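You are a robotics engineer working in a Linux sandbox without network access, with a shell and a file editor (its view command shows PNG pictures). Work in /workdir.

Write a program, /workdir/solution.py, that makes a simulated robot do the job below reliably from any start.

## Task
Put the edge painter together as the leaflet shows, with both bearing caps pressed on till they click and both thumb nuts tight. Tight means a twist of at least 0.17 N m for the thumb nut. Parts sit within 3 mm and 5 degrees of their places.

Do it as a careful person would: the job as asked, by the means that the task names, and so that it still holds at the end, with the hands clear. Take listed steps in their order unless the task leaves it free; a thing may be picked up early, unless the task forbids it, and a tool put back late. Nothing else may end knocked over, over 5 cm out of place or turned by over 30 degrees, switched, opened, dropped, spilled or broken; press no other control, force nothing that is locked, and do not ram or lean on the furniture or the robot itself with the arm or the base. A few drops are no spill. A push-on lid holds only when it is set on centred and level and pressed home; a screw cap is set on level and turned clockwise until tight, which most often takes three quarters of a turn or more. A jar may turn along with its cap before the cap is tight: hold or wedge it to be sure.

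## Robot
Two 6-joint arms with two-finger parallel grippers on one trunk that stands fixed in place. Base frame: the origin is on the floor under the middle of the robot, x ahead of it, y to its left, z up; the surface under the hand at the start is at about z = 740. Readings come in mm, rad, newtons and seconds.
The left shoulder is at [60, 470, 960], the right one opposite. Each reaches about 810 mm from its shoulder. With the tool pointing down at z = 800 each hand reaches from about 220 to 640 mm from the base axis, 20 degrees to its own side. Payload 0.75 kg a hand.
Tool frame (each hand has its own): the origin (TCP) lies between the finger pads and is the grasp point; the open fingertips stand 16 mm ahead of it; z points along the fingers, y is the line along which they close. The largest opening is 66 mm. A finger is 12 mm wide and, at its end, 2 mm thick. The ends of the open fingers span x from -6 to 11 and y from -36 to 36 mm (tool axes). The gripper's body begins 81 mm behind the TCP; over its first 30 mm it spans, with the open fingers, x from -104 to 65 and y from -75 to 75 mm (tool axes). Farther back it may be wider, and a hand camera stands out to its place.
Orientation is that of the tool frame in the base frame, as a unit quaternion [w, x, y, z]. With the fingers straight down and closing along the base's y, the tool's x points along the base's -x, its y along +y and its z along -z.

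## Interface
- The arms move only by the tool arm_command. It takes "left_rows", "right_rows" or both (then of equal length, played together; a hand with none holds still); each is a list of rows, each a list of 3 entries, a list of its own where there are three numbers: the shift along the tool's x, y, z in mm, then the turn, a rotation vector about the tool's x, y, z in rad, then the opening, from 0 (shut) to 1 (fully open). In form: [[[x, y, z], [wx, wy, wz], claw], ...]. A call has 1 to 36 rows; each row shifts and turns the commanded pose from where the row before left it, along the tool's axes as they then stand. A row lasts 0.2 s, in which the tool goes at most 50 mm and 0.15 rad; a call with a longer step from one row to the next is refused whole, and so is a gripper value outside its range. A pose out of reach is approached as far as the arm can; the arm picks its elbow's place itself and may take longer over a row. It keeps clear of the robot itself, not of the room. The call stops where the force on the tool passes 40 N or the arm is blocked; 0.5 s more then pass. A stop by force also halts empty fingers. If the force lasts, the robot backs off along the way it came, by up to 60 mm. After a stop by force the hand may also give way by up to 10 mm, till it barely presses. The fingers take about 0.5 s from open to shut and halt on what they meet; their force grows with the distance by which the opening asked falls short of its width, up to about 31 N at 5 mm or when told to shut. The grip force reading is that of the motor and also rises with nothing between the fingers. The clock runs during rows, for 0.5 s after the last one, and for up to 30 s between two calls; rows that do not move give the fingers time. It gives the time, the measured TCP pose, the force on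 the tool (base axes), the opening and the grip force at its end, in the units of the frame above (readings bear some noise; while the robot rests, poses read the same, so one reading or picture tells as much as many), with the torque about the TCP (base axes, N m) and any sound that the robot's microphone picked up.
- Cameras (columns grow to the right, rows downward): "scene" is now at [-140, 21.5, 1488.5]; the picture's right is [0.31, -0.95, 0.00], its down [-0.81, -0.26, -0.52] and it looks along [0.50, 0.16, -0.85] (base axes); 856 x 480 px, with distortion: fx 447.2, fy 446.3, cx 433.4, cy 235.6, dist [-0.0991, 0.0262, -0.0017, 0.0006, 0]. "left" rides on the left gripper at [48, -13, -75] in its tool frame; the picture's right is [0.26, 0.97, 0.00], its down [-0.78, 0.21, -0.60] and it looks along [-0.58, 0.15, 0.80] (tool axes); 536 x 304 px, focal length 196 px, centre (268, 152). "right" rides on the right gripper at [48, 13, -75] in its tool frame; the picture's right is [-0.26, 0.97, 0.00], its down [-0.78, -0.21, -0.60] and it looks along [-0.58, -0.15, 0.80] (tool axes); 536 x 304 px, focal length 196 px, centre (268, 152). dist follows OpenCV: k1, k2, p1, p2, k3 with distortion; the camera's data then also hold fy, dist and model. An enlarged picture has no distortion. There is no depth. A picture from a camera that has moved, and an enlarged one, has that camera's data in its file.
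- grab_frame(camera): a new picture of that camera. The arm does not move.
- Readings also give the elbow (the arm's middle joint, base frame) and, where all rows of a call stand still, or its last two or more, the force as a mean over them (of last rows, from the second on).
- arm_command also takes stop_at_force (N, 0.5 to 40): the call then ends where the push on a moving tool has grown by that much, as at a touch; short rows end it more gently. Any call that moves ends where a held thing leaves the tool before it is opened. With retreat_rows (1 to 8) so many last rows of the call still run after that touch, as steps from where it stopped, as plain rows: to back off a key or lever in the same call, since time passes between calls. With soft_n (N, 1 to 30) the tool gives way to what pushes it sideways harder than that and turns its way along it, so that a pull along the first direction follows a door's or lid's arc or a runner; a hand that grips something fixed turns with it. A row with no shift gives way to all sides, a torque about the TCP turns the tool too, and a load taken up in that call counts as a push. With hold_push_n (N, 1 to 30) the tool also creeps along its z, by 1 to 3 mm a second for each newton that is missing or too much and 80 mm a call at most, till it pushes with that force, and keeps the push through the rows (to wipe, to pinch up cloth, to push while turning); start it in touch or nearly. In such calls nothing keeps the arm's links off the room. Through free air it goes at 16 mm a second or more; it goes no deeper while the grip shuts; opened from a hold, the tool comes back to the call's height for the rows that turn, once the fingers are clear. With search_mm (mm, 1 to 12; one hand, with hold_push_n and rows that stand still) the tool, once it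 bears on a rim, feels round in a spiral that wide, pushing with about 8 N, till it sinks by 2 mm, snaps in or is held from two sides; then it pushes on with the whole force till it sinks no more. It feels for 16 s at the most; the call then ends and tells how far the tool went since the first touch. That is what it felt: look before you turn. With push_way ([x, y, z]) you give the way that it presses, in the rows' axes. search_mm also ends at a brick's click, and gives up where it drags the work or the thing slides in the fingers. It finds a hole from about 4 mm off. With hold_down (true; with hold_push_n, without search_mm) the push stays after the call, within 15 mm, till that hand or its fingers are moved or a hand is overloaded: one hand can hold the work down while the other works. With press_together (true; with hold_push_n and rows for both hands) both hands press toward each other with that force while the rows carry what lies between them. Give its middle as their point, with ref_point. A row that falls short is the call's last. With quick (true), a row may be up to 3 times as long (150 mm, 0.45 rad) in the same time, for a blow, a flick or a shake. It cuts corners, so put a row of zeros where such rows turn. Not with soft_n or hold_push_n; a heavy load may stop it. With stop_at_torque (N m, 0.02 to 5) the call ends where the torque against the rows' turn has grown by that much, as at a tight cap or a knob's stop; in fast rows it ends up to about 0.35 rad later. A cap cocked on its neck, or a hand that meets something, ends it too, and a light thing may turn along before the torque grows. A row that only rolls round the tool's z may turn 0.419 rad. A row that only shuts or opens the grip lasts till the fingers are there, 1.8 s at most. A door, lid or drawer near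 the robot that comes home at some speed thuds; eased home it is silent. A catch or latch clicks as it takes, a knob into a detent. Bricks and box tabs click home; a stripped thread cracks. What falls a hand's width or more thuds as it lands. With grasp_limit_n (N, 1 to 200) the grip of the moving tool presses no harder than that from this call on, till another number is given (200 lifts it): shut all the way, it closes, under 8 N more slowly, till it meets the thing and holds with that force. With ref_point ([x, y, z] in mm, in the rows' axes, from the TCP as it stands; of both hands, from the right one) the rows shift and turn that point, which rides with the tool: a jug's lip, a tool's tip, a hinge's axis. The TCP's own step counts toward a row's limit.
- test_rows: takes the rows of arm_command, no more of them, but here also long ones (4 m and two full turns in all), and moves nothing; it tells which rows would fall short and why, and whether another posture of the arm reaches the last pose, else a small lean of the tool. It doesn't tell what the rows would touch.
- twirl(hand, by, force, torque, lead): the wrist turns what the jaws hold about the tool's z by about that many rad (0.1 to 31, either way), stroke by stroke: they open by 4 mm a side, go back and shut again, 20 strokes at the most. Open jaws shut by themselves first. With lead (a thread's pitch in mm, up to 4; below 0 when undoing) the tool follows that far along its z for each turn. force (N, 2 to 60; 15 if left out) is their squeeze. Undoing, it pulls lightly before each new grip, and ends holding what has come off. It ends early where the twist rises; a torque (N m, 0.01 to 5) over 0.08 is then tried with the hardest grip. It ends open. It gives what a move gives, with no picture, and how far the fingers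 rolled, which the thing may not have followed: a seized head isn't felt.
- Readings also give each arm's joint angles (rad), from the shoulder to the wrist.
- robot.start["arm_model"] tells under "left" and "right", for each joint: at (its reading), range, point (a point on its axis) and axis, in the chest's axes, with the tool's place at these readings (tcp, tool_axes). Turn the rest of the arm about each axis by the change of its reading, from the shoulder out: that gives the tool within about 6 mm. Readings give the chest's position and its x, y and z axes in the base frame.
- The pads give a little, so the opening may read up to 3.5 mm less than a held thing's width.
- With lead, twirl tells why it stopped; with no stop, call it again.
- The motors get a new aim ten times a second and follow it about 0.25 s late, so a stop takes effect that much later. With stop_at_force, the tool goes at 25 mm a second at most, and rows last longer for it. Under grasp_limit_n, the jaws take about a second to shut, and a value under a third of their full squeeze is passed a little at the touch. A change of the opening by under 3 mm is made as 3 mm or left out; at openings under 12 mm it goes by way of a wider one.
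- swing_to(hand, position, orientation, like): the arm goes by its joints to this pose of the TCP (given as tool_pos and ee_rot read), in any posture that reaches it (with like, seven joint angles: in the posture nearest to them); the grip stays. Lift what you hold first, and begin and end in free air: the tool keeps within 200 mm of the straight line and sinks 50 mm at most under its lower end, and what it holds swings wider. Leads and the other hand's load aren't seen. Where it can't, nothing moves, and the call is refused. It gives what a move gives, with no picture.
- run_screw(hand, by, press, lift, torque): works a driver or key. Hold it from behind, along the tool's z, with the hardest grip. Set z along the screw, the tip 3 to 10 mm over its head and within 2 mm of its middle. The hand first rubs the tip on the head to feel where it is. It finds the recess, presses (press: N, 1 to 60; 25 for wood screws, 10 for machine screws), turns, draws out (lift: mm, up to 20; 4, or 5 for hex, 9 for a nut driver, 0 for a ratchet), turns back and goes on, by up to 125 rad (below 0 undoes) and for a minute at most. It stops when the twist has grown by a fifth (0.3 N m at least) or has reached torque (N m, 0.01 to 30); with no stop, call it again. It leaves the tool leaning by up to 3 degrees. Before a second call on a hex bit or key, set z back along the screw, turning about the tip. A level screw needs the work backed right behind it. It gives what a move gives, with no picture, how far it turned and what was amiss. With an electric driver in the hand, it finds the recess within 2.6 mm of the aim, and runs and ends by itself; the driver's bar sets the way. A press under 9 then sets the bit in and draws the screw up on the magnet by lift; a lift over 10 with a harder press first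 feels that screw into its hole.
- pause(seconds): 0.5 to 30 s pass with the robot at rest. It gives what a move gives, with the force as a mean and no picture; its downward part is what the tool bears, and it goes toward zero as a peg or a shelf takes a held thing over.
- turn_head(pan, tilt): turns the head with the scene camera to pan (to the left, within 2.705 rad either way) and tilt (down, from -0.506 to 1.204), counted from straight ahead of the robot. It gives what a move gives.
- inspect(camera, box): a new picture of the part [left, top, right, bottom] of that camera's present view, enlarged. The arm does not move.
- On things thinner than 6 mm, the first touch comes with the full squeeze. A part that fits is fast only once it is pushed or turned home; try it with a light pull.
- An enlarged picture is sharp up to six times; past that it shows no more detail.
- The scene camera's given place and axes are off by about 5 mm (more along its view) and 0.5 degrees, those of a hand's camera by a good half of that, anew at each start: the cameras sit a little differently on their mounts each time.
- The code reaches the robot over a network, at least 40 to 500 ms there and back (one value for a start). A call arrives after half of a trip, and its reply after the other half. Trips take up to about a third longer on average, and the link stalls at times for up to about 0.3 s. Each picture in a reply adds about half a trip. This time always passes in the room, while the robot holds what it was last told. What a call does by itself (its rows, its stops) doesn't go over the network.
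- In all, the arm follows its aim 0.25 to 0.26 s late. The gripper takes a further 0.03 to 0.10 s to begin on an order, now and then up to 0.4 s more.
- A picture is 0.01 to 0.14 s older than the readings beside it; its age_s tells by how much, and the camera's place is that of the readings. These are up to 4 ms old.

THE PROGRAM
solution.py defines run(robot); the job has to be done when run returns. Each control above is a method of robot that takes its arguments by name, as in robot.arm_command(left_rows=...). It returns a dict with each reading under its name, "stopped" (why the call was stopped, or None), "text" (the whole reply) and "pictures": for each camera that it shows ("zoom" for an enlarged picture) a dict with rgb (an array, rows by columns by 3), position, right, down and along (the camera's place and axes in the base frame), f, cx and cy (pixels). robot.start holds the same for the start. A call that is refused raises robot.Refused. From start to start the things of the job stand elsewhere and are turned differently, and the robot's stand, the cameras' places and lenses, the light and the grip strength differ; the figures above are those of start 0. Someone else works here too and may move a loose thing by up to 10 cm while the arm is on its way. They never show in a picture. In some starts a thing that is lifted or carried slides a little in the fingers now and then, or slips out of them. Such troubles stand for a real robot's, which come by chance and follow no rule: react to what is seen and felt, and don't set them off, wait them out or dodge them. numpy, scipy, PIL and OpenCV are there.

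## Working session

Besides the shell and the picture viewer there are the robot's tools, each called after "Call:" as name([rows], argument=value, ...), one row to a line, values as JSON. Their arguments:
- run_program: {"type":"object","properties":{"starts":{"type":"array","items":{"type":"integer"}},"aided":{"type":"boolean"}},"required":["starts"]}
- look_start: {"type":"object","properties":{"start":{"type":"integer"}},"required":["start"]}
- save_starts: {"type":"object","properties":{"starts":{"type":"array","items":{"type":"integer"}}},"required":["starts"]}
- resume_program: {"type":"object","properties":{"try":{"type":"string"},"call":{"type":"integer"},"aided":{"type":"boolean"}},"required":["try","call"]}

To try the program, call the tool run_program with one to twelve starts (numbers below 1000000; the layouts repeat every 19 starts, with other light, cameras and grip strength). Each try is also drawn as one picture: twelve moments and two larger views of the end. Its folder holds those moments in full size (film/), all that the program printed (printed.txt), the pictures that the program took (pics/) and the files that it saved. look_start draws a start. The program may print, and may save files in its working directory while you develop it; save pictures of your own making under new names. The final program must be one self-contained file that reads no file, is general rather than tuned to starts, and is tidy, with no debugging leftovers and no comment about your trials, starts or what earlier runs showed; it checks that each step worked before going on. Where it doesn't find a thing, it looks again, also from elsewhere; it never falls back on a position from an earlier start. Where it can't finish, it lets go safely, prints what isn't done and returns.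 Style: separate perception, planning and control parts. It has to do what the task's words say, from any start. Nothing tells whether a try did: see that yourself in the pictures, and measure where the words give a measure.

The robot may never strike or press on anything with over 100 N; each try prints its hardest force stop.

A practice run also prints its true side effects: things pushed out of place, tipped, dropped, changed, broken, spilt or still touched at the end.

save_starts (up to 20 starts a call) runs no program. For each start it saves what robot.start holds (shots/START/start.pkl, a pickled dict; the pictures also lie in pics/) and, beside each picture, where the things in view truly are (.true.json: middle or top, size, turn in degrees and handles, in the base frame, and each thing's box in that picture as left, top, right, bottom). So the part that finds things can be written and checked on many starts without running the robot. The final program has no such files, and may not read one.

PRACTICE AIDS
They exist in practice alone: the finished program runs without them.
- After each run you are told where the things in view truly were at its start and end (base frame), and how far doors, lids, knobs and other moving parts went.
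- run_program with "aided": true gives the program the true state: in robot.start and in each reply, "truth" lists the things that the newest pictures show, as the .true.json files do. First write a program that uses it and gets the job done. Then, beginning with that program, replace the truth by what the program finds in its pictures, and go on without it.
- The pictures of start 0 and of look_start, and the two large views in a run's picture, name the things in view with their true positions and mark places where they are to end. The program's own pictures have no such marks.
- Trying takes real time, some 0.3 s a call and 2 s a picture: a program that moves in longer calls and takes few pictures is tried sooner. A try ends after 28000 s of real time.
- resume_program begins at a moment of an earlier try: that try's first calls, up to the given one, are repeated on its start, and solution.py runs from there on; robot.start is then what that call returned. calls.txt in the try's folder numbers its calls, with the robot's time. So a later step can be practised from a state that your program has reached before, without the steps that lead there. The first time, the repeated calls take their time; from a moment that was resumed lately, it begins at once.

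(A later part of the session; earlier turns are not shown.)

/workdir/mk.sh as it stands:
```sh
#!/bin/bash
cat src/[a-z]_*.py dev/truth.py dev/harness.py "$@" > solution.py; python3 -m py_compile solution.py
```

```bash
cd /workdir; cat src/l_skills.py src/m_job.py
```

```text
# ======================================================================== control: skills

class Skills:
    """What the hands can do. One arm works at a time, while the other is parked."""
    SEATED = 2.6  # the height over its seat above which a part has not gone in
    HOLE_SHADE, PRESS_GAP = 0.85, 14.0
    LONG_STROKE, SHORT_STROKE = 5.3, 1.5
    NUT_GAP, NUT_DEPTH, NUT_CLEAR, NUT_PUSH = 31.0, 3.0, 16.0, 9.0
    NUT_CAUGHT, NUT_DOWN = 4.6, 2.4  # heights over its seat below which a nut has caught the thread, and is on the deck
    TIGHT, FIRM = 0.18, 0.24  # N m

    def __init__(self, robot, world):
        self.world = world
        self.arms = [Arm(robot, world, hand) for hand in ("left", "right")]
        self.sight, self.planner = Sight(robot, world), Planner(world, self.arms)

    def park(self, but=None):
        for arm in self.arms:
            if arm is not but:
                arm.park()

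    def _go(self, arm, tool, gap=None):
        self.park(but=arm)
        if arm.load is None:
            arm.claw = (gap or Gripper.WIDEST) / Gripper.WIDEST
        arm.travel(tool)

    def withdraw(self):
        """Backs the arms out of whatever they were doing. What they carry stays in the fingers."""
        for arm in self.arms:
            if arm.aim is not None and not arm.parked:
                with contextlib.suppress(Trouble):
                    arm.relax()
                with contextlib.suppress(Trouble):
                    if arm.load is None:
                        arm.open_to(arm.gap + 6)
                    arm.slide(arm.tool() @ shift(z=-30) if arm.load is None else shift(z=30) @ arm.tool(), free=False)

    def calibrate(self, arm):
        """Finds the camera's place on the hand, and from a few views of the mat how the arm truly stands."""
        for count in range(4):
            self._go(arm, self.planner.calibration_view(arm, count == 0))
            for gap in (30, Gripper.WIDEST) * (count < 2):
                arm.open_to(gap)
                self.sight.find_mount(arm)
            self.sight.look(arm, apply(arm.tool() @ arm.mount, corners((-60, -40, 200), (60, 40, 200))))
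        arm.calibrated = True

    def _view(self, thing, point, distance, facing=EZ):
        """Brings a free hand's camera to look at a point; gives its arm, or None if no hand gets there."""
        arm, tool, _ = self.planner.view(thing, point, distance, facing)
        if arm:
            self._go(arm, tool)
        return arm

    def sweep(self):
        """Searches the workplace with the hands' cameras till no thing is lost."""
        for y, x in itertools.product((0, -140, 140, -280, 260), (-160, -20, 120)):
            point = apply(self.world.mat, (x, y, 0))
            arm = self.world.lost() and self._view(None, point, 260)
            if arm:
                with contextlib.suppress(Trouble):
                    self.sight.look(arm, point + corners((-70, -70, 0), (70, 70, 0)))
                    self.sight.seek_nearby()

    def examine(self, thing):
        """Makes sure on which side a thing lies, and which way a cap's holes face."""
        point, sides = thing.pose[:3, 3], [unit(side * thing.pose[:3, 2] + 0.3 * EZ) for side in (1, -1)]
        facing = min(sides, key=lambda side: self.planner.view(thing, point, 200, side)[2]) if thing.kind is CAP else EZ
        arm = self._view(thing, point, 200, facing)
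        if arm is None:
            raise Trouble("no camera gets a view of the " + thing.kind.name)
        self.sight.rest_of(arm, thing)
        if thing.kind is CAP:
            flips = [UPRIGHT, turn(EY, np.pi)]
            shades = [self.sight.hole_shade(thing.pose @ flip) for flip in flips]
            for k, flip in enumerate(flips):
                face = -(thing.pose @ flip)[:3, 2]
                if shades[k] is None and (shades[1 - k] or 1) > self.HOLE_SHADE and face[2] > -0.5:
                    self.sight.look_at(self._view(thing, point, 200, unit(face + 0.3 * EZ)) or arm, thing)
                    shades[k] = self.sight.hole_shade(thing.pose @ flip)
            thing.pose = thing.pose @ flips[np.argmin([shade or self.HOLE_SHADE for shade in shades])]
        thing.examined = True

    def _take_hold(self, move):
        arm, thing = move.arm, move.thing
        self._go(arm, move.taking(thing.pose) @ shift(z=-50), move.wide)
        self.sight.look_at(arm, thing)
        arm.poise(move.taking(thing.pose), 6.0)
        self.sight.look_at(arm, thing)
        target, planned = move.taking(thing.pose), inv(move.grip)
        arm.settle(target, 1.0)
        if not arm.shut_on(move.width):
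            raise Trouble("the fingers missed the " + thing.kind.name)
        miss = offset(inv(arm.tool()) @ target @ planned, planned)
        arm.take(thing, move.width, nudged(planned, miss * (1, 0, 1, 0, 1, 0)))

    def _let_go(self, move):
        move.arm.release(move.parting)
        move.arm.slide(move.arm.tool() @ shift(z=-35))

    def transfer(self, move):
        """Takes a thing, unless it is in the hand already, and brings it to the move's goal.

        Small things are carried gently: a hard pinch would shoot them away if they slipped.
        """
        arm, in_hand = move.arm, move.arm.load is not None
        if not in_hand:
            self._take_hold(move)
            self.sight.watch_load(arm, lifted=False)
        arm.gentle = move.thing.kind in (WIPER, CAP, NUT)
        if not in_hand:
            arm.slide(shift(z=35) @ arm.tool(), free=False)
        if move.seat is None:
            self._set_down(move)
        else:
            self._insert(move)

    def _set_down(self, move):
        arm, thing = move.arm, move.thing

        def tool(height):
            axes = (move.goal @ move.grip)[:3, :3]
            return pose(move.goal[:3, 3] + height * EZ - axes @ arm.hold[:3, 3], axes)

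        self._go(arm, tool(22))
        with contextlib.suppress(Trouble):
            self.sight.watch_load(arm)
        arm.poise(tool(0), 6.0)
        arm.line_up(tool(0), 6.0, 10, 1.5)
        if arm.lower(tool(0)[2, 3], 0.7 * arm.LIGHT_PUSH) > 7:
            raise Trouble("something is in the way of the " + thing.kind.name)
        note("release", offset(arm.tool(), tool(0)))
        arm.relax()
        thing.put(move.goal, 2, 2)
        self._let_go(move)
        self.sight.look_at(arm, thing)
        note("put down", offset(thing.pose, move.goal))

    def drag(self, move):
        """Slides the frame over the table, since it is too heavy to lift."""
        arm, frame = move.arm, move.thing
        self._take_hold(move)
        try:
            arm.drag(move.goal @ inv(frame.pose) @ arm.tool())
            arm.relax()
        finally:
            step = offset(arm.tool() @ arm.hold, frame.pose)
            frame.put(nudged(frame.pose, step * (1, 1, 0, 0, 0, 1)), 2, 2)
            self._let_go(move)
        self.sight.look_at(arm, frame)
        note("dragged", offset(frame.pose, move.goal))

    def _insert(self, move):
        """Lines the thing in hand up with its seat and lowers it home; tries again from wherever it catches."""
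        arm, thing, frame = move.arm, move.thing, self.world.frame
        level, end = ENTRY[thing.kind], REST_HEIGHT.get(thing.kind, 0.0)
        radii = (1.9,) if thing.kind is WIPER else (1.9, 3.0, 4.0)  # wider circles of the wiper would drag the trough along

        def tool(height):
            return shift(z=height) @ frame.pose @ move.seat @ inv(arm.hold)

        def height():
            return arm.tool()[2, 3] - tool(0)[2, 3]

        def watch():
            self.sight.watch_load(arm)
            self.sight.confirm(frame)
            if thing.kind is not ROLLER and norm(rotvec(arm.hold @ move.grip)) > 9 * DEG:
                raise Trouble("the %s has turned in the fingers" % thing.kind.name)

        def sinks(touch, depth):
            """Bears lightly on the thing at the height touch, and feels round till it has sunk below depth."""
            arm.lower(tool(touch)[2, 3], arm.LIGHT_PUSH)
            note("lowered", thing.kind.name, offset(arm.tool(), tool(touch)))
            for radius in radii:
                if height() > depth:
                    arm.rub(tool(touch), radius, tool(depth)[2, 3])
                    note("rubbed", offset(arm.tool(), tool(touch)))
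            return height() <= depth

        self._go(arm, tool(level + 24))
        watch()
        arm.gentle = False
        for aside in ((0, 0, 0), (-1, 0.4, 0), (1, -0.4, 0), (0, 0, 0)):
            arm.poise(tool(level), 7.0)
            watch()
            arm.line_up(pose(frame.pose[:3, :3] @ aside) @ tool(level), 7.0, thing.kind.radius, 0.55)
            if sinks(level, level - 2.2):
                if height() > end + 5:
                    arm.slide(tool(end + 2), 5.0, False)
                if sinks(end, end + self.SEATED):
                    break
        else:
            raise Trouble("the %s does not go into its place" % thing.kind.name)
        arm.relax()
        thing.seat, thing.clicked = shift(z=end) @ move.seat, False
        self._let_go(move)

    def check_seat(self, thing):
        """Looks whether a thing sits on its seat, also from elsewhere. If not, it and what it carries count as loose or lost."""
        frame, arm = self.world.frame, next((arm for arm in self.arms if not arm.parked), None)
        for side in range(3):
            if side or arm is None:
                arm = self._view(frame, (frame.pose @ thing.seat)[:3, 3], 160, unit(EZ + rot(EZ * 2.1 * side)[0] * 0.6))
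            place = arm and self.sight.seat_error(arm, thing)
            if place is not None and thing.kind.sits(place, thing.seat):
                if thing.kind is TROUGH:
                    thing.seat = shift(np.clip(place[0, 3], -1, 1) - thing.seat[0, 3]) @ thing.seat
                return
        if thing.kind is NUT and place is not None and NUT.sits(place, shift(z=-THREAD_LENGTH) @ thing.seat):
            place = place @ OVERTURNED  # it slides down the stud if it is upside down
        for part in (self.world.wiper, thing) if thing.kind is TROUGH else (thing,):
            if part.seat is not None:
                part.unseat(None if place is None else frame.pose @ place @ inv(thing.seat) @ part.seat)
        raise Trouble("the %s does not sit in its place" % thing.kind.name)

    def clip(self, cap):
        """Presses on a cap with the fingertips, harder and harder, till it clicks. It may have clicked as it was set on."""
        frame, home = self.world.frame, shift(z=SEATS[CAP][0][2, 3] - cap.seat[2, 3]) @ cap.seat
        arm, grip = self.planner.presser(home)

        def tool(height):
            return shift(z=height) @ frame.pose @ grip

        self._go(arm, tool(24), self.PRESS_GAP)
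        self.sight.look_at(arm, frame)
        arm.poise(tool(REST_HEIGHT[CAP]), 6.0)
        self.sight.look_at(arm, frame)
        arm.line_up(tool(REST_HEIGHT[CAP]), 6.0, 10, 0.9)
        arm.lower(tool(REST_HEIGHT[CAP])[2, 3], arm.LIGHT_PUSH)
        cap.clicked |= self.world.heard("snap")
        for force in (14, 20, 25)[:2 if cap.clicked else 3]:
            miss = offset(arm.tool(), tool(0))
            note("pressing", force, miss, cap.clicked)
            if miss[2] < -3 or norm(miss[:2]) > 5:
                raise Trouble("the fingers have slid off the bearing cap")
            arm.press(force)
            if self.world.heard("snap"):
                cap.seat, cap.clicked = home, True
                break
        note("pressed", cap.clicked, offset(arm.tool(), tool(0)))
        arm.relax()
        arm.slide(arm.tool() @ shift(z=-35))
        if not cap.clicked:
            raise Trouble("the bearing cap does not click")

    def _over_nut(self, arm, nut, aside, roll):
        """The pose in which the upright hand holds a nut, aside of its TCP, with its last joint at the reading roll."""
        centre = (self.world.frame.pose @ nut.seat)[:3, 3]
        return upright(arm, centre + (Gripper.TIP[2] - self.NUT_DEPTH) * EZ, roll) @ shift(-aside)

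    def _nut_height(self, arm, nut, roll):
        """Turns the open hand back, clear of the deck, and measures how high the nut stands over its seat."""
        home = SEATS[NUT][0][2, 3]
        arm.relax()
        arm.open_to(self.NUT_GAP)
        if arm.tool()[2, 3] < self._over_nut(arm, nut, 0.0, roll)[2, 3] - 2:
            arm.poise(arm.tool(), 5.0)
        arm.roll(arm.linkage.side * (arm.q[5] - roll), pace=0.4, rest=1)
        place = self.sight.seat_error(arm, nut)
        if place is None or norm(place[:2, 3] - nut.seat[:2, 3]) > 3:
            raise Trouble("the thumb nut is not on its stud")
        nut.seat = shift(z=np.clip(place[2, 3], home, home + THREAD_LENGTH + 1) - nut.seat[2, 3]) @ nut.seat
        return nut.seat[2, 3] - home

    def _grip_nut(self, arm, nut, aside, roll):
        """Takes hold of a nut on its stud. Fingers that are not well round it first line up above it."""
        target = self._over_nut(arm, nut, aside, roll)
        miss = offset(arm.tool(), target)
        if norm(miss[:2]) > 5 or miss[2] > 7:
            arm.poise(target, self.NUT_CLEAR)
            arm.line_up(target, self.NUT_CLEAR, 12, 1.0)
            if arm.lower(target[2, 3]) > 7:
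                raise Trouble("the fingers do not get round the thumb nut")
        arm.line_up(target, 0.0, 12, 0.9)
        if abs(arm.tool()[2, 3] - target[2, 3]) > 2.2:
            arm.poise(target, 5.0)
            arm.settle(target, 0.9)
        arm.relax()
        note("at nut", offset(arm.tool(), target), nut.seat[2, 3] - SEATS[NUT][0][2, 3], miss)
        if not arm.shut_on(NUT.widths[0]):
            raise Trouble("the fingers missed the thumb nut on its stud")

    def screw(self, nut):
        """Runs a nut down its stud stroke by stroke, till it is on the deck and resists with the twist asked for.

        The strokes in which it may get tight are short, and hold it with the very middle of the fingertips.
        """
        arm = self.planner.turner((self.world.frame.pose @ nut.seat)[:3, 3])
        start, stopped, stops = arm.linkage.side * self.LONG_STROKE / 2, False, 0
        self._go(arm, shift(z=25) @ self._over_nut(arm, nut, 2.0, start), self.NUT_GAP)
        self.sight.look_at(arm, self.world.frame)
        for _ in range(20):
            height = self._nut_height(arm, nut, start)
            free_turn = 0 if stopped else 2 * np.pi * (height - 0.5) / THREAD_PITCH
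            aside, angle = (2.0, min(free_turn, self.LONG_STROKE)) if free_turn > 2 else (3.5, self.SHORT_STROKE)
            self._grip_nut(arm, nut, aside, start)
            if height > self.NUT_CAUGHT:
                arm.press(self.NUT_PUSH)
            stopped = arm.roll(angle, aside, stop_at_torque=self.TIGHT)
            note("stroke", angle, stopped, arm.q[5], arm.gap)
            stops += stopped and height < self.NUT_DOWN
            if stops == 2:
                break
            nut.seat = shift(z=-min(height, THREAD_PITCH * angle / (2 * np.pi)) * (not stopped)) @ nut.seat
        if not stops:
            raise Trouble("the thumb nut does not get tight")
        for _ in range(2):
            self._nut_height(arm, nut, start)
            self._grip_nut(arm, nut, 3.5, start)
            stopped = arm.roll(1.0, 3.5, stop_at_torque=self.FIRM)
            note("firmed", stopped, arm.q[5], arm.gap)
            if stopped:
                break
        arm.open_to(self.NUT_GAP)
        arm.slide(arm.tool() @ shift(z=-30))


# ======================================================================== the job

class Job:
    """The leaflet's steps in their order. After any trouble the arms back out, and the step begins anew with a look round."""
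    HEAD_POSES = ((0.0, 0.85), (0.15, 0.95), (-0.15, 0.75))
    PATIENCE = 20

    def __init__(self, robot):
        self.robot, self.world = robot, World()
        self.skills = Skills(robot, self.world)
        self.sight, self.planner = self.skills.sight, self.skills.planner
        world = self.world
        self.parts = [world.frame, world.trough, world.wiper, world.roller, *world.caps, world.deck, *world.nuts]
        self.head_poses = itertools.cycle(self.HEAD_POSES)

    def _look_round(self, needed):
        """Brings the world up to date, and makes sure that the needed things are found."""
        self.skills.park()
        if self.world.mat is None:
            pan, tilt = next(self.head_poses)
            self.robot.turn_head(pan=pan, tilt=tilt)
        self.sight.survey()
        for arm in self.skills.arms:
            if not arm.calibrated:
                self.skills.calibrate(arm)
        if any(thing in needed for thing in self.world.lost()):
            self.skills.sweep()
        for thing in self.world.lost():
            if thing in needed:
                raise Trouble("the %s is nowhere to be seen" % thing.kind.name)

    def _bring_frame(self):
        """Clears the frame's way and drags it to where the arms can build on it."""
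        for _ in range(8):
            move, path, in_way = self.planner.drag()
            if move is None:
                return
            if not in_way:
                self.skills.drag(move)
            elif in_way[0].examined:
                self.skills.transfer(self.planner.next_move(in_way[0], False, path))
            else:
                self.skills.examine(in_way[0])

    def _free_hands(self, direct=False):
        """Puts down what a hand still holds; if direct, on its seat."""
        for arm in self.skills.arms:
            if arm.load is not None:
                if self.world.frame.pose is None:
                    self._look_round([self.world.frame])
                self.skills.transfer(self.planner.next_move(arm.load, direct))

    def _prepare(self, frame):
        self._free_hands()
        self._look_round(self.world.things if frame.failures < 2 else [frame])
        self._bring_frame()

    def _bare_trough(self):
        """Takes the wiper off a trough that has left its place."""
        trough, wiper = self.world.trough, self.world.wiper
        if trough.loose and wiper.loose and WIPER.shape.clearance(TROUGH.shape, inv(wiper.pose) @ trough.pose) < 2:
            self.skills.transfer(self.planner.next_move(wiper, False))

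    def _install(self, thing):
        trough = self.world.trough
        if thing.held:
            self._free_hands(direct=thing.failures % 2 == 1)
        else:
            self._free_hands()
            self._look_round([self.world.frame, thing, self.world.wiper])
        if thing.kind is WIPER and thing.failures:
            self.skills.check_seat(trough)
        self._bare_trough()
        for _ in range(6):
            if thing.seat is None:
                if not thing.examined:
                    self.skills.examine(thing)
                self.skills.transfer(self.planner.next_move(thing))
        if thing.seat is None:
            raise Trouble("the %s does not get to its place" % thing.kind.name)
        if thing.kind is WIPER:
            self.skills.check_seat(trough)
        self.skills.check_seat(thing)
        if thing.kind is CAP:
            self.skills.clip(thing)
            self.skills.check_seat(thing)
        if thing.kind is NUT:
            self.skills.screw(thing)

    def _recover(self, thing, trouble):
        """Backs out after a trouble. If the same has gone wrong twice running, the thing is sought anew."""
        print("Trouble:", trouble)
        note("TROUBLE", trouble)
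        if trouble == thing.last_trouble and thing.loose:
            thing.miss()
        thing.last_trouble, thing.failures = trouble, thing.failures + 1
        self.skills.withdraw()

    def unfinished(self):
        """The parts that are not done, in the leaflet's order. After a pop the caps have to be pressed again."""
        if self.world.heard("pop"):
            for cap in self.world.caps:
                cap.done, cap.failures = False, cap.failures + 1
        return [thing for thing in self.parts if not thing.done]

    def assemble(self):
        while self.unfinished():
            thing = self.unfinished()[0]
            if thing.failures >= self.PATIENCE:
                raise Trouble("too much went wrong with the " + thing.kind.name)
            try:
                (self._prepare if thing.kind is FRAME else self._install)(thing)
                thing.done = True
            except Trouble as trouble:
                self._recover(thing, str(trouble))

    def leave(self):
        """Puts down what a hand still holds, and takes the hands clear."""
        with contextlib.suppress(Trouble):
            self._free_hands()
        for arm in self.skills.arms:
            with contextlib.suppress(Trouble):
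                arm.park()


def run(robot):
    job = Job(robot)
    try:
        job.assemble()
    except Trouble as trouble:
        print("Giving up:", trouble)
    job.leave()
    missing = [thing.kind.name for thing in job.unfinished()]
    print("Not done: " + ", ".join(missing) if missing else "The edge painter is put together.")
```

```bash
cd /workdir; cat dev/t81.py; cat o.sh; cat chk.py | head -60; cat tr.sh; ./mk.sh; ls runs | tail -5
```

```text
import sys,collections
lo,hi=int(sys.argv[1]),int(sys.argv[2])
job=load_state('037_start60',323);p=job.planner;rng=np.random.default_rng(lo);cnt=collections.Counter()
def check(m):
    a=m.arm;t=m.taking(m.thing.pose);g=m.goal@m.grip;bad=[]
    lv=ENTRY[m.thing.kind] if m.seat is not None else 0
    for name,x in (('back50',t@shift(z=-50)),('back25',t@shift(z=-25)),('take',t),('lift',shift(z=35)@t),('over',shift(z=lv+24)@g),('goal',g),('leave',g@shift(z=-35))):
        if not a.linkage.allows(a.calibration.joints(x),-0.02): bad.append((name,a.calibration.joints(x).round(2).tolist()))
    return bad
for i in range(lo,hi):
    w=truth_world(i%19);p.world=w
    for a in p.arms: a.world=w
    m,path,way=p.drag()
    if m is not None:
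        for t in way: t.pose=p.next_move(t,False,path).goal
        w.frame.pose=m.goal
    for th in [w.trough,w.wiper,*w.caps,*w.caps,w.deck,*w.nuts]:
        keep=th.pose
        for _ in range(200):
            place=pose(apply(w.mat,rng.uniform((-190,-290,0),(140,270,0))),rot(EZ*rng.uniform(0,6.3)))@th.kind.stages[rng.integers(len(th.kind.stages)) if th.kind in (CAP,NUT) else 0]
            if w.clearance(th.kind.shape,place,w.standing(th))>8: break
        th.pose=place
        try:
            for _ in range(6):
                m=p.next_move(th);b=check(m);cnt['moves']+=1
                if b: cnt['bad']+=1;print(i,th.kind.name,th.pose[:2,3].round(),describe(m),b)
                th.pose=m.goal
                if m.seat is not None: break
            else: print(i,th.kind.name,'loops');cnt['loop']+=1
        except Trouble as t: cnt['noway']+=1;print(i,t,th.pose[:2,3].round(),th.pose[2,:3].round(),w.mat[:2,3])
        cnt['things']+=1;th.pose=keep
print(cnt)
#!/bin/bash
# offline with harness: o.sh dev/tX.py ; load_state(tag,n) gives the job
cat src/[a-z]_*.py dev/truth.py dev/harness.py dev/off.py "$@" > /tmp/run_$$.py; python3 /tmp/run_$$.py $ARGS
import sys,glob,pickle,numpy as np,re
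SEAT={'paint trough':[(0,0,763)],'paint wiper':[(26.5,0,775),(-26.5,0,775)],'paint roller':[(0,0,779)],'guide deck':[(0,0,798)],'bearing cap':[(0,23.5,792),(0,-23.5,792)],'thumb nut':[(62,28,800),(-62,-28,800)]}
for d in sorted(glob.glob('runs/%s_start*'%sys.argv[1]),key=lambda s:int(s.split('start')[1])):
    log=pickle.load(open(d+'/log.pkl','rb'));last={};heard=[]
    for n,name,k,r in log:
        if r.get('heard'): heard.append(r['heard'])
        T=r.get('truth') or [];f=[t for t in T if t['name']=='edge painter frame']
        if not f: continue
        f=f[0];a=np.radians(f['yaw']);R=np.array([[np.cos(a),np.sin(a)],[-np.sin(a),np.cos(a)]])
        for t in T:
            if t['name'] in SEAT:
                p=np.r_[R@(np.array(t['centre'][:2])-f['centre'][:2]),t['centre'][2]]
                e=[np.linalg.norm(p-s) for s in SEAT[t['name']]];k=int(np.argmin(e))
                turn=abs((t['yaw']-f['yaw']+90)%180-90) if t['name']!='thumb nut' else 0
                if e[k]<15: last[t['name'],k if len(e)>1 and 'wiper' not in t['name'] else 0]=(e[k],turn,t['tilt'] if 'roller' not in t['name'] else 0)
    w=np.max(list(last.values()),0) if last else None
    notes=open(d+'/notes.txt').read()
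    print(d[5:],'parts',len(last),'worst mm %.1f turn %d tilt %d'%tuple(w),'| heard',{h:heard.count(h) for h in set(heard)},'| firmed',re.findall(r'firmed (\w)',notes),'| troubles',notes.count('TROUBLE'))
#!/bin/bash
# tr.sh RUN: troubles, odd sounds, retries
for d in runs/$1*; do echo "== $d $(grep -c MOVE $d/notes.txt) moves, $(grep -c rubbed $d/notes.txt) rubs"; grep -E "TROUBLE|EXTRA|Error|REFUSED|survey misses" $d/notes.txt | grep -vE "torque grew|'snap'" | cut -c1-150; done
057_start180
058_start157
059_start75
060_start157
061_start155
```

Call:
run_program(starts=[157,180,77777,155,159,183,184,185], aided=true)

```text
start 157: the program ran to its end; ended at 1185 s after 869 calls; force stops 0; side effects: none; picture: runs/062_start157/film.png
truly, at the start (base frame, mm): edge painter frame middle [420.0, 11.0, 772.0], turned -170.0 degrees; paint trough middle [315.0, 189.0, 751.0], turned -17.0 degrees; paint roller middle [445.0, 188.0, 764.0], turned -104.0 degrees; paint wiper middle [540.0, 154.0, 751.0], turned 135.0 degrees; guide deck middle [394.0, -147.0, 748.0], turned -152.0 degrees; bearing cap middle [247.0, 142.0, 745.0], turned -113.0 degrees; bearing cap middle [548.0, -71.0, 745.0], turned -169.0 degrees; thumb nut middle [374.0, 95.0, 747.0], turned -84.0 degrees; thumb nut middle [259.0, 58.0, 747.0], turned 8.0 degrees; roller cradle middle [444.0, 187.0, 754.0], turned -104.0 degrees; oval turn lock middle [395.0, 345.0, 749.0], turned -90.0 degrees; knurled handle nut middle [320.0, 360.0, 748.0], turned -90.0 degrees; knurled handle nut middle [265.0, 360.0, 748.0], turned -90.0 degrees; name card frame middle [480.0, 350.0, 744.0], turned -90.0 degrees; edge painter leaflet middle [677.0, 85.0, 873.0], turned -90.0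 degrees; rivet cap middle [320.0, 421.0, 745.0], turned -90.0 degrees
truly, at the end (base frame, mm): edge painter frame middle [363.0, -2.0, 772.0], turned -152.0 degrees; paint trough middle [363.0, -2.0, 763.0], turned -152.0 degrees; paint roller middle [363.0, -2.0, 779.0], turned 28.0 degrees; paint wiper middle [339.0, -15.0, 775.0], turned -152.0 degrees; guide deck middle [363.0, -3.0, 798.0], turned 28.0 degrees; bearing cap middle [352.0, 19.0, 792.0], turned 27.0 degrees; bearing cap middle [374.0, -23.0, 792.0], turned -152.0 degrees; thumb nut middle [404.0, 52.0, 800.0], turned -78.0 degrees; thumb nut middle [321.0, -56.0, 800.0], turned 57.0 degrees; case lid middle [390.0, -400.0, 767.0], turned 0.0 degrees; rivet cap middle [320.0, 473.0, 745.0], turned -90.0 degrees; rivet cap middle [320.0, 421.0, 745.0], turned -90.0 degrees; rivet cap middle [320.0, 525.0, 745.0], turned -90.0 degrees; strap keeper middle [385.0, 505.0, 744.0], turned -90.0 degrees; rivet cap middle [265.0, 473.0, 745.0], turned -90.0 degrees; strap keeper middle [385.0, 425.0, 744.0], turned -90.0 degrees
Trouble: the bearing cap slipped out of the fingers
Trouble: the thumb nut slipped out of the fingers
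The edge painter is put together.
calls 869 clock 1185 real 755

start 180: the program ran to its end; ended at 1148 s after 817 calls; force stops 0; side effects: none; picture: runs/062_start180/film.png
truly, at the start (base frame, mm): edge painter frame middle [530.0, 20.0, 772.0], turned -90.0 degrees; paint trough middle [611.0, 77.0, 751.0], turned -88.0 degrees; paint roller middle [560.0, 167.0, 764.0], turned -61.0 degrees; paint wiper middle [630.0, -89.0, 751.0], turned 17.0 degrees; guide deck middle [490.0, -169.0, 748.0], turned 96.0 degrees; bearing cap middle [343.0, -108.0, 745.0], turned 18.0 degrees; bearing cap middle [335.0, -200.0, 745.0], turned 106.0 degrees; thumb nut middle [354.0, -1.0, 747.0], turned 53.0 degrees; thumb nut middle [427.0, 73.0, 747.0], turned -30.0 degrees; roller cradle middle [560.0, 167.0, 754.0], turned -61.0 degrees; case lid middle [490.0, -400.0, 767.0], turned 0.0 degrees; knurled handle nut middle [365.0, 360.0, 748.0], turned -90.0 degrees; knurled handle nut middle [420.0, 360.0, 748.0], turned -90.0 degrees; oval turn lock middle [495.0, 345.0, 749.0], turned -90.0 degrees; rivet cap middle [365.0, 421.0, 745.0], turned -90.0 degrees; rivet cap middle [420.0, 421.0, 745.0], turned -90.0 degrees
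truly, at the end (base frame, mm): edge painter frame middle [424.0, 87.0, 772.0], turned -144.0 degrees; paint trough middle [424.0, 87.0, 763.0], turned 36.0 degrees; paint roller middle [425.0, 88.0, 779.0], turned -144.0 degrees; paint wiper middle [404.0, 71.0, 775.0], turned 36.0 degrees; guide deck middle [424.0, 87.0, 798.0], turned 36.0 degrees; bearing cap middle [411.0, 107.0, 792.0], turned 36.0 degrees; bearing cap middle [438.0, 68.0, 792.0], turned -144.0 degrees; thumb nut middle [390.0, 28.0, 800.0], turned 93.0 degrees; thumb nut middle [458.0, 146.0, 800.0], turned -57.0 degrees; rivet cap middle [365.0, 473.0, 745.0], turned -90.0 degrees; rivet cap middle [365.0, 525.0, 745.0], turned -90.0 degrees; rivet cap middle [365.0, 421.0, 745.0], turned -90.0 degrees; rivet cap middle [420.0, 473.0, 745.0], turned -90.0 degrees; rivet cap middle [420.0, 525.0, 745.0], turned -90.0 degrees; rivet cap middle [420.0, 421.0, 745.0], turned -90.0 degrees; knurled handle nut middle [365.0, 360.0, 748.0], turned -90.0 degrees
Trouble: the bearing cap is not where it was
The edge painter is put together.
calls 817 clock 1148 real 731

start 77777: the program ran to its end; ended at 1670 s after 1087 calls; force stops 0; side effects: none; picture: runs/062_start77777/film.png
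truly, at the start (base frame, mm): edge painter frame middle [515.0, 9.0, 772.0], turned 16.0 degrees; paint trough middle [443.0, 175.0, 751.0], turned -28.0 degrees; paint roller middle [289.0, 130.0, 764.0], turned -98.0 degrees; paint wiper middle [312.0, -109.0, 751.0], turned 130.0 degrees; guide deck middle [477.0, -131.0, 748.0], turned -15.0 degrees; bearing cap middle [331.0, 55.0, 745.0], turned -32.0 degrees; bearing cap middle [282.0, -189.0, 745.0], turned -32.0 degrees; thumb nut middle [504.0, -243.0, 747.0], turned 131.0 degrees; thumb nut middle [373.0, -34.0, 747.0], turned -72.0 degrees; roller cradle middle [289.0, 130.0, 754.0], turned -98.0 degrees; case lid middle [440.0, -400.0, 767.0], turned 0.0 degrees; knurled handle nut middle [370.0, 360.0, 748.0], turned -90.0 degrees; knurled handle nut middle [315.0, 360.0, 748.0], turned -90.0 degrees; oval turn lock middle [445.0, 345.0, 749.0], turned -90.0 degrees; name card frame middle [530.0, 350.0, 744.0], turned -90.0 degrees; rivet cap middle [370.0, 421.0, 745.0], turned -90.0 degrees
truly, at the end (base frame, mm): edge painter frame middle [443.0, 110.0, 772.0], turned 27.0 degrees; paint trough middle [442.0, 110.0, 763.0], turned 28.0 degrees; paint roller middle [443.0, 110.0, 779.0], turned 27.0 degrees; guide deck middle [443.0, 110.0, 798.0], turned 27.0 degrees; bearing cap middle [432.0, 131.0, 792.0], turned -153.0 degrees; bearing cap middle [453.0, 89.0, 792.0], turned -153.0 degrees; thumb nut middle [485.0, 163.0, 800.0], turned 134.0 degrees; thumb nut middle [400.0, 57.0, 800.0], turned -87.0 degrees; rivet cap middle [315.0, 473.0, 745.0], turned -90.0 degrees; rivet cap middle [370.0, 473.0, 745.0], turned -90.0 degrees; rivet cap middle [315.0, 421.0, 745.0], turned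 -90.0 degrees; rivet cap middle [315.0, 525.0, 745.0], turned -90.0 degrees; rivet cap middle [370.0, 421.0, 745.0], turned -90.0 degrees; rivet cap middle [370.0, 525.0, 745.0], turned -90.0 degrees; case lid middle [440.0, -400.0, 767.0], turned 0.0 degrees; knurled handle nut middle [315.0, 360.0, 748.0], turned -90.0 degrees
Trouble: the bearing cap is not where it was
Trouble: there is no way to move the bearing cap
Trouble: there is no way to move the bearing cap
Trouble: there is no way to move the bearing cap
Trouble: there is no way to move the bearing cap
Trouble: the bearing cap slipped out of the fingers
The edge painter is put together.
calls 1087 clock 1670 real 1060

start 155: the program ran to its end; ended at 1301 s after 750 calls; force stops 0; side effects: none; picture: runs/062_start155/film.png
truly, at the start (base frame, mm): edge painter frame middle [418.0, 94.0, 772.0], turned -165.0 degrees; paint trough middle [498.0, 235.0, 751.0], turned 116.0 degrees; paint roller middle [284.0, 235.0, 764.0], turned -89.0 degrees; paint wiper middle [269.0, -97.0, 751.0], turned -131.0 degrees; guide deck middle [432.0, -176.0, 748.0], turned 70.0 degrees; bearing cap middle [287.0, 91.0, 745.0], turned 80.0 degrees; bearing cap middle [342.0, -210.0, 745.0], turned 84.0 degrees; thumb nut middle [456.0, -53.0, 747.0], turned -125.0 degrees; thumb nut middle [323.0, -73.0, 747.0], turned -2.0 degrees; roller cradle middle [284.0, 235.0, 754.0], turned -89.0 degrees; oval turn lock middle [395.0, 395.0, 749.0], turned -90.0 degrees; knurled handle nut middle [320.0, 410.0, 748.0], turned -90.0 degrees; name card frame middle [480.0, 400.0, 744.0], turned -90.0 degrees; edge painter leaflet middle [682.0, 53.0, 873.0], turned -100.0 degrees; case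 lid middle [390.0, -350.0, 767.0], turned 0.0 degrees; knurled handle nut middle [265.0, 410.0, 748.0], turned -90.0 degrees
truly, at the end (base frame, mm): edge painter frame middle [420.0, 95.0, 772.0], turned -166.0 degrees; paint trough middle [421.0, 95.0, 763.0], turned -166.0 degrees; paint roller middle [421.0, 94.0, 779.0], turned -166.0 degrees; guide deck middle [421.0, 95.0, 798.0], turned 14.0 degrees; bearing cap middle [426.0, 72.0, 792.0], turned -166.0 degrees; bearing cap middle [415.0, 118.0, 792.0], turned 14.0 degrees; thumb nut middle [367.0, 53.0, 800.0], turned -124.0 degrees; thumb nut middle [474.0, 137.0, 800.0], turned -10.0 degrees; rivet cap middle [320.0, 471.0, 745.0], turned -90.0 degrees; knurled handle nut middle [320.0, 410.0, 748.0], turned -90.0 degrees; rivet cap middle [320.0, 523.0, 745.0], turned -90.0 degrees; strap keeper middle [385.0, 475.0, 744.0], turned -90.0 degrees; rivet cap middle [265.0, 471.0, 745.0], turned -90.0 degrees; long divider middle [336.0, -590.0, 762.0], turned -90.0 degrees; short divider middle [304.0, -590.0, 762.0], turned -90.0 degrees; knurled handle nut middle [265.0, 410.0, 748.0], turned -90.0 degrees
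Trouble: the trough is not where it was
The edge painter is put together.
calls 750 clock 1301 real 755

start 159: the program ran to its end; ended at 1038 s after 797 calls; force stops 0; side effects: none; picture: runs/062_start159/film.png
truly, at the start (base frame, mm): edge painter frame middle [379.0, 19.0, 772.0], turned 56.0 degrees; paint trough middle [407.0, 226.0, 751.0], turned 134.0 degrees; paint roller middle [295.0, 156.0, 764.0], turned -85.0 degrees; paint wiper middle [489.0, 166.0, 751.0], turned -18.0 degrees; guide deck middle [440.0, -233.0, 748.0], turned 102.0 degrees; bearing cap middle [527.0, -47.0, 745.0], turned 76.0 degrees; bearing cap middle [490.0, -95.0, 745.0], turned -155.0 degrees; thumb nut middle [355.0, -293.0, 747.0], turned 134.0 degrees; thumb nut middle [289.0, -124.0, 747.0], turned -167.0 degrees; roller cradle middle [295.0, 155.0, 754.0], turned -85.0 degrees; oval turn lock middle [395.0, 345.0, 749.0], turned -90.0 degrees; knurled handle nut middle [320.0, 360.0, 748.0], turned -90.0 degrees; case lid middle [390.0, -400.0, 767.0], turned 0.0 degrees; knurled handle nut middle [265.0, 360.0, 748.0], turned -90.0 degrees; name card frame middle [480.0, 350.0, 744.0], turned -90.0 degrees; rivet cap middle [320.0, 421.0, 745.0], turned -90.0 degrees
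truly, at the end (base frame, mm): edge painter frame middle [347.0, 11.0, 772.0], turned 54.0 degrees; paint trough middle [348.0, 10.0, 763.0], turned 53.0 degrees; paint roller middle [347.0, 10.0, 779.0], turned 53.0 degrees; paint wiper middle [364.0, 32.0, 775.0], turned 53.0 degrees; guide deck middle [348.0, 10.0, 798.0], turned 54.0 degrees; bearing cap middle [366.0, -3.0, 792.0], turned 54.0 degrees; bearing cap middle [328.0, 25.0, 792.0], turned -126.0 degrees; thumb nut middle [333.0, -56.0, 800.0], turned 118.0 degrees; thumb nut middle [362.0, 77.0, 800.0], turned -119.0 degrees; case lid middle [390.0, -400.0, 767.0], turned 0.0 degrees; rivet cap middle [320.0, 473.0, 745.0], turned -90.0 degrees; rivet cap middle [320.0, 421.0, 745.0], turned -90.0 degrees; rivet cap middle [320.0, 525.0, 745.0], turned -90.0 degrees; rivet cap middle [265.0, 473.0, 745.0], turned -90.0 degrees; strap keeper middle [385.0, 505.0, 744.0], turned -90.0 degrees; strap keeper middle [385.0, 425.0, 744.0], turned -90.0 degrees
The edge painter is put together.
calls 797 clock 1038 real 680

start 183: the program ran to its end; ended at 1061 s after 810 calls; force stops 0; side effects: none; picture: runs/062_start183/film.png
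truly, at the start (base frame, mm): edge painter frame middle [399.0, 100.0, 772.0], turned -96.0 degrees; paint trough middle [512.0, 227.0, 751.0], turned 41.0 degrees; paint roller middle [282.0, 171.0, 764.0], turned -95.0 degrees; paint wiper middle [535.0, 336.0, 751.0], turned 10.0 degrees; guide deck middle [450.0, -185.0, 748.0], turned 158.0 degrees; bearing cap middle [485.0, 7.0, 745.0], turned 76.0 degrees; bearing cap middle [379.0, -13.0, 745.0], turned 14.0 degrees; thumb nut middle [295.0, -127.0, 747.0], turned 117.0 degrees; thumb nut middle [523.0, 73.0, 747.0], turned -128.0 degrees; roller cradle middle [282.0, 170.0, 754.0], turned -95.0 degrees; oval turn lock middle [395.0, 395.0, 749.0], turned -90.0 degrees; knurled handle nut middle [320.0, 410.0, 748.0], turned -90.0 degrees; knurled handle nut middle [265.0, 410.0, 748.0], turned -90.0 degrees; edge painter leaflet middle [684.0, 125.0, 873.0], turned -89.0 degrees; name card frame middle [480.0, 400.0, 744.0], turned -90.0 degrees; case lid middle [390.0, -350.0, 767.0], turned 0.0 degrees
truly, at the end (base frame, mm): edge painter frame middle [389.0, 99.0, 772.0], turned -101.0 degrees; paint trough middle [388.0, 99.0, 763.0], turned -101.0 degrees; paint roller middle [388.0, 99.0, 779.0], turned -100.0 degrees; guide deck middle [388.0, 99.0, 798.0], turned -101.0 degrees; bearing cap middle [365.0, 104.0, 792.0], turned 80.0 degrees; bearing cap middle [412.0, 95.0, 792.0], turned -101.0 degrees; thumb nut middle [405.0, 33.0, 800.0], turned -130.0 degrees; thumb nut middle [372.0, 165.0, 800.0], turned -26.0 degrees; rivet cap middle [320.0, 471.0, 745.0], turned -90.0 degrees; strap keeper middle [385.0, 475.0, 744.0], turned -90.0 degrees; rivet cap middle [320.0, 523.0, 745.0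], turned -90.0 degrees; knurled handle nut middle [320.0, 410.0, 748.0], turned -90.0 degrees; rivet cap middle [265.0, 471.0, 745.0], turned -90.0 degrees; rivet cap middle [265.0, 523.0, 745.0], turned -90.0 degrees; case lid middle [390.0, -350.0, 767.0], turned 0.0 degrees; knurled handle nut middle [265.0, 410.0, 748.0], turned -90.0 degrees
Trouble: the thumb nut slipped out of the fingers
Trouble: the thumb nut slipped out of the fingers
Trouble: the thumb nut slipped out of the fingers
The edge painter is put together.
calls 810 clock 1061 real 703

start 184: the program ran to its end; ended at 1544 s after 878 calls; force stops 0; side effects: none; picture: runs/062_start184/film.png
truly, at the start (base frame, mm): edge painter frame middle [518.0, 57.0, 772.0], turned -174.0 degrees; paint trough middle [354.0, -5.0, 751.0], turned -143.0 degrees; paint roller middle [458.0, 185.0, 764.0], turned -111.0 degrees; paint wiper middle [459.0, 322.0, 751.0], turned -102.0 degrees; guide deck middle [550.0, -88.0, 748.0], turned -15.0 degrees; bearing cap middle [525.0, -213.0, 745.0], turned -82.0 degrees; bearing cap middle [360.0, 149.0, 745.0], turned -124.0 degrees; thumb nut middle [420.0, -64.0, 747.0], turned -161.0 degrees; thumb nut middle [382.0, -148.0, 747.0], turned 126.0 degrees; roller cradle middle [458.0, 184.0, 754.0], turned -111.0 degrees; knurled handle nut middle [315.0, 410.0, 748.0], turned -90.0 degrees; knurled handle nut middle [370.0, 410.0, 748.0], turned -90.0 degrees; case lid middle [440.0, -350.0, 767.0], turned 0.0 degrees; oval turn lock middle [445.0, 395.0, 749.0], turned -90.0 degrees; rivet cap middle [315.0, 471.0, 745.0], turned -90.0 degrees; name card frame middle [530.0, 400.0, 744.0], turned -90.0 degrees
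truly, at the end (base frame, mm): edge painter frame middle [364.0, 51.0, 772.0], turned -169.0 degrees; paint trough middle [363.0, 51.0, 763.0], turned 11.0 degrees; paint roller middle [363.0, 52.0, 779.0], turned -169.0 degrees; paint wiper middle [338.0, 47.0, 775.0], turned -169.0 degrees; guide deck middle [363.0, 51.0, 798.0], turned 11.0 degrees; bearing cap middle [368.0, 28.0, 792.0], turned -169.0 degrees; bearing cap middle [360.0, 74.0, 792.0], turned -169.0 degrees; thumb nut middle [308.0, 12.0, 800.0], turned -170.0 degrees; thumb nut middle [420.0, 90.0, 800.0], turned 115.0 degrees; rivet cap middle [315.0, 471.0, 745.0], turned -90.0 degrees; rivet cap middle [370.0, 471.0, 745.0], turned -90.0 degrees; knurled handle nut middle [315.0, 410.0, 748.0], turned -90.0 degrees; rivet cap middle [315.0, 523.0, 745.0], turned -90.0 degrees; knurled handle nut middle [370.0, 410.0, 748.0], turned -90.0 degrees; rivet cap middle [370.0, 523.0, 745.0], turned -90.0 degrees; short divider middle [322.0, -590.0, 762.0], turned -90.0 degrees
The edge painter is put together.
calls 878 clock 1543 real 838

start 185: the program ran to its end; ended at 1185 s after 855 calls; force stops 0; side effects: none; picture: runs/062_start185/film.png
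truly, at the start (base frame, mm): edge painter frame middle [480.0, 20.0, 772.0], turned -90.0 degrees; paint trough middle [558.0, 152.0, 751.0], turned -86.0 degrees; paint roller middle [446.0, 174.0, 764.0], turned -87.0 degrees; paint wiper middle [555.0, 52.0, 751.0], turned 161.0 degrees; guide deck middle [481.0, -226.0, 748.0], turned -100.0 degrees; bearing cap middle [332.0, 37.0, 745.0], turned -55.0 degrees; bearing cap middle [347.0, -150.0, 745.0], turned -35.0 degrees; thumb nut middle [376.0, 35.0, 747.0], turned 68.0 degrees; thumb nut middle [369.0, -62.0, 747.0], turned -178.0 degrees; roller cradle middle [446.0, 174.0, 754.0], turned -87.0 degrees; case lid middle [440.0, -400.0, 767.0], turned 0.0 degrees; knurled handle nut middle [315.0, 360.0, 748.0], turned -90.0 degrees; knurled handle nut middle [370.0, 360.0, 748.0], turned -90.0 degrees; oval turn lock middle [445.0, 345.0, 749.0], turned -90.0 degrees; rivet cap middle [315.0, 421.0, 745.0], turned -90.0 degrees; rivet cap middle [370.0, 421.0, 745.0], turned -90.0 degrees
truly, at the end (base frame, mm): edge painter frame middle [325.0, 0.0, 772.0], turned -89.0 degrees; paint trough middle [324.0, 0.0, 763.0], turned -89.0 degrees; paint roller middle [324.0, 0.0, 779.0], turned -89.0 degrees; paint wiper middle [323.0, 26.0, 775.0], turned 91.0 degrees; guide deck middle [324.0, 0.0, 798.0], turned -89.0 degrees; bearing cap middle [301.0, -1.0, 792.0], turned 91.0 degrees; bearing cap middle [348.0, 0.0, 792.0], turned 91.0 degrees; thumb nut middle [296.0, 61.0, 800.0], turned 150.0 degrees; thumb nut middle [353.0, -62.0, 800.0], turned -60.0 degrees; rivet cap middle [315.0, 473.0, 745.0], turned -90.0 degrees; rivet cap middle [370.0, 473.0, 745.0], turned -90.0 degrees; rivet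 cap middle [315.0, 421.0, 745.0], turned -90.0 degrees; rivet cap middle [370.0, 421.0, 745.0], turned -90.0 degrees; rivet cap middle [315.0, 525.0, 745.0], turned -90.0 degrees; rivet cap middle [370.0, 525.0, 745.0], turned -90.0 degrees; case lid middle [440.0, -400.0, 767.0], turned 0.0 degrees
The edge painter is put together.
calls 855 clock 1185 real 744
```

```bash
cd /workdir; python3 chk.py 062; ./tr.sh 062; grep -nE "MOVE|TROUBLE|put down|survey" runs/062_start77777/notes.txt | cut -c1-190 | head -70
```

```text
062_start155 parts 8 worst mm 1.4 turn 0 tilt 0 | heard {'snap': 2} | firmed ['T', 'T'] | troubles 1
062_start157 parts 8 worst mm 1.0 turn 1 tilt 0 | heard {'snap': 2} | firmed ['T', 'F', 'F'] | troubles 2
062_start159 parts 8 worst mm 1.5 turn 1 tilt 0 | heard {'snap': 2} | firmed ['T', 'T'] | troubles 0
062_start180 parts 8 worst mm 1.5 turn 0 tilt 0 | heard {'snap': 2} | firmed ['T', 'T'] | troubles 1
062_start183 parts 8 worst mm 1.4 turn 1 tilt 0 | heard {'snap': 2} | firmed ['F', 'F', 'F', 'F'] | troubles 3
062_start184 parts 8 worst mm 1.4 turn 0 tilt 0 | heard {'snap': 2} | firmed ['T', 'T'] | troubles 0
062_start185 parts 8 worst mm 1.6 turn 0 tilt 0 | heard {'snap': 2} | firmed ['T', 'T'] | troubles 0
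062_start77777 parts 8 worst mm 1.0 turn 1 tilt 0 | heard {'snap': 2} | firmed ['T', 'T'] | troubles 6
== runs/062_start155 13 moves, 2 rubs
63 TROUBLE the trough is not where it was
== runs/062_start157 15 moves, 3 rubs
315 EXTRA arm_command stopped in row 7 (left hand): the held thing left the tool; the commanded pose is now the measured one {}
316 TROUBLE the bearing cap slipped out of the fingers
323 survey misses bearing cap 0.12 159
478 EXTRA arm_command stopped in row 4 (left hand): the held thing left the tool; the commanded pose is now the measured one {}
479 TROUBLE the thumb nut slipped out of the fingers
663 EXTRA arm_command stopped in row 15 (left hand): the held thing left the tool; the commanded pose is now the measured one {}
678 EXTRA arm_command stopped in row 8 (left hand): the held thing left the tool; the commanded pose is now the measured one {}
== runs/062_start159 13 moves, 2 rubs
== runs/062_start180 15 moves, 1 rubs
271 TROUBLE the bearing cap is not where it was
== runs/062_start183 14 moves, 2 rubs
421 EXTRA arm_command stopped in row 4 (left hand): the held thing left the tool; the commanded pose is now the measured one {}
422 TROUBLE the thumb nut slipped out of the fingers
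445 EXTRA arm_command stopped in row 4 (left hand): the held thing left the tool; the commanded pose is now the measured one {}
446 TROUBLE the thumb nut slipped out of the fingers
470 EXTRA arm_command stopped in row 4 (left hand): the held thing left the tool; the commanded pose is now the measured one {}
471 TROUBLE the thumb nut slipped out of the fingers
== runs/062_start184 15 moves, 2 rubs
== runs/062_start185 15 moves, 4 rubs
== runs/062_start77777 18 moves, 7 rubs
384 TROUBLE the bearing cap is not where it was
398 TROUBLE there is no way to move the bearing cap
406 TROUBLE there is no way to move the bearing cap
417 TROUBLE there is no way to move the bearing cap
433 TROUBLE there is no way to move the bearing cap
490 EXTRA arm_command stopped in row 26 (left hand): the held thing left the tool; the commanded pose is now the measured one {}
491 TROUBLE the bearing cap slipped out of the fingers
498 survey misses bearing cap 0.10 138
208:60 MOVE trough left w36 lean 0>0 skew 0 [446. 176.] -> [393. 230.] 
223:91 put down [0.4 0.4 0.0 | 0.0 0.0 -0.1]
224:91 MOVE frame right w57 lean 37>37 skew 0 [517.   9.] -> [442. 114.] 
235:115 MOVE trough left w56 lean 0>0 skew 0 [394. 231.] -> [452. 103.] seat
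262:152 MOVE wiper left w29 lean 15>15 skew 0 [ 313. -108.] -> [476. 115.] seat
307:229 MOVE roller left w24 lean 0>0 skew 0 [292. 131.] -> [452. 103.] seat
340:276 MOVE bearing cap right w30 lean 14>14 skew 0 [333.  56.] -> [ 332. -169.] 
355:304 put down [-0.9 1.9 -0.1 | -0.1 -0.0 -0.1]
356:304 MOVE bearing cap right w30 lean 52>37 skew 0 [ 331. -168.] -> [332.  31.] 
371:330 put down [0.5 -1.4 -0.1 | 0.1 0.1 -0.4]
372:330 MOVE bearing cap left w30 lean 0>0 skew 0 [333.  29.] -> [442. 125.] seat
413:384 TROUBLE the bearing cap is not where it was
498:398 TROUBLE there is no way to move the bearing cap
500:406 TROUBLE there is no way to move the bearing cap
693:417 TROUBLE there is no way to move the bearing cap
954:433 TROUBLE there is no way to move the bearing cap
1148:448 MOVE bearing cap right w12 lean 15>14 skew 0 [ 283. -188.] -> [452. -30.] 
1166:474 put down [1.0 0.7 -0.1 | -0.1 -0.0 0.7]
1167:474 MOVE bearing cap left w30 lean 52>37 skew 0 [453. -29.] -> [433. 230.] 
1179:491 TROUBLE the bearing cap slipped out of the fingers
1181:498 survey misses bearing cap 0.10 138
1231:504 MOVE bearing cap left w12 lean 22>22 skew 0 [546. 240.] -> [472. -10.] 
1248:531 put down [1.3 1.5 -0.1 | 0.1 -0.0 0.4]
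1249:531 MOVE bearing cap right w30 lean 37>52 skew 0 [474.  -8.] -> [312.  -9.] 
1264:560 put down [3.4 2.6 -0.3 | -0.0 -0.0 0.7]
1265:560 MOVE bearing cap left w30 lean 0>0 skew 0 [316.  -7.] -> [462.  84.] seat
1304:610 MOVE deck right w34 lean 0>0 skew 0 [ 479. -131.] -> [ 312. -149.] 
1319:637 put down [0.3 0.1 -0.1 | -0.0 0.0 -0.6]
1320:637 MOVE deck left w34 lean 22>22 skew 0 [ 312. -149.] -> [453. 104.] seat
1344:675 MOVE thumb nut left w22 lean 7>7 skew 0 [376. -33.] -> [409.  51.] seat
1506:882 MOVE thumb nut right w22 lean 0>0 skew 0 [ 506. -243.] -> [372. -30.] 
1525:913 put down [-0.5 1.6 -0.0 | -0.0 0.0 -0.7]
1526:913 MOVE thumb nut left w22 lean 7>7 skew 0 [372. -28.] -> [495. 157.] seat
```

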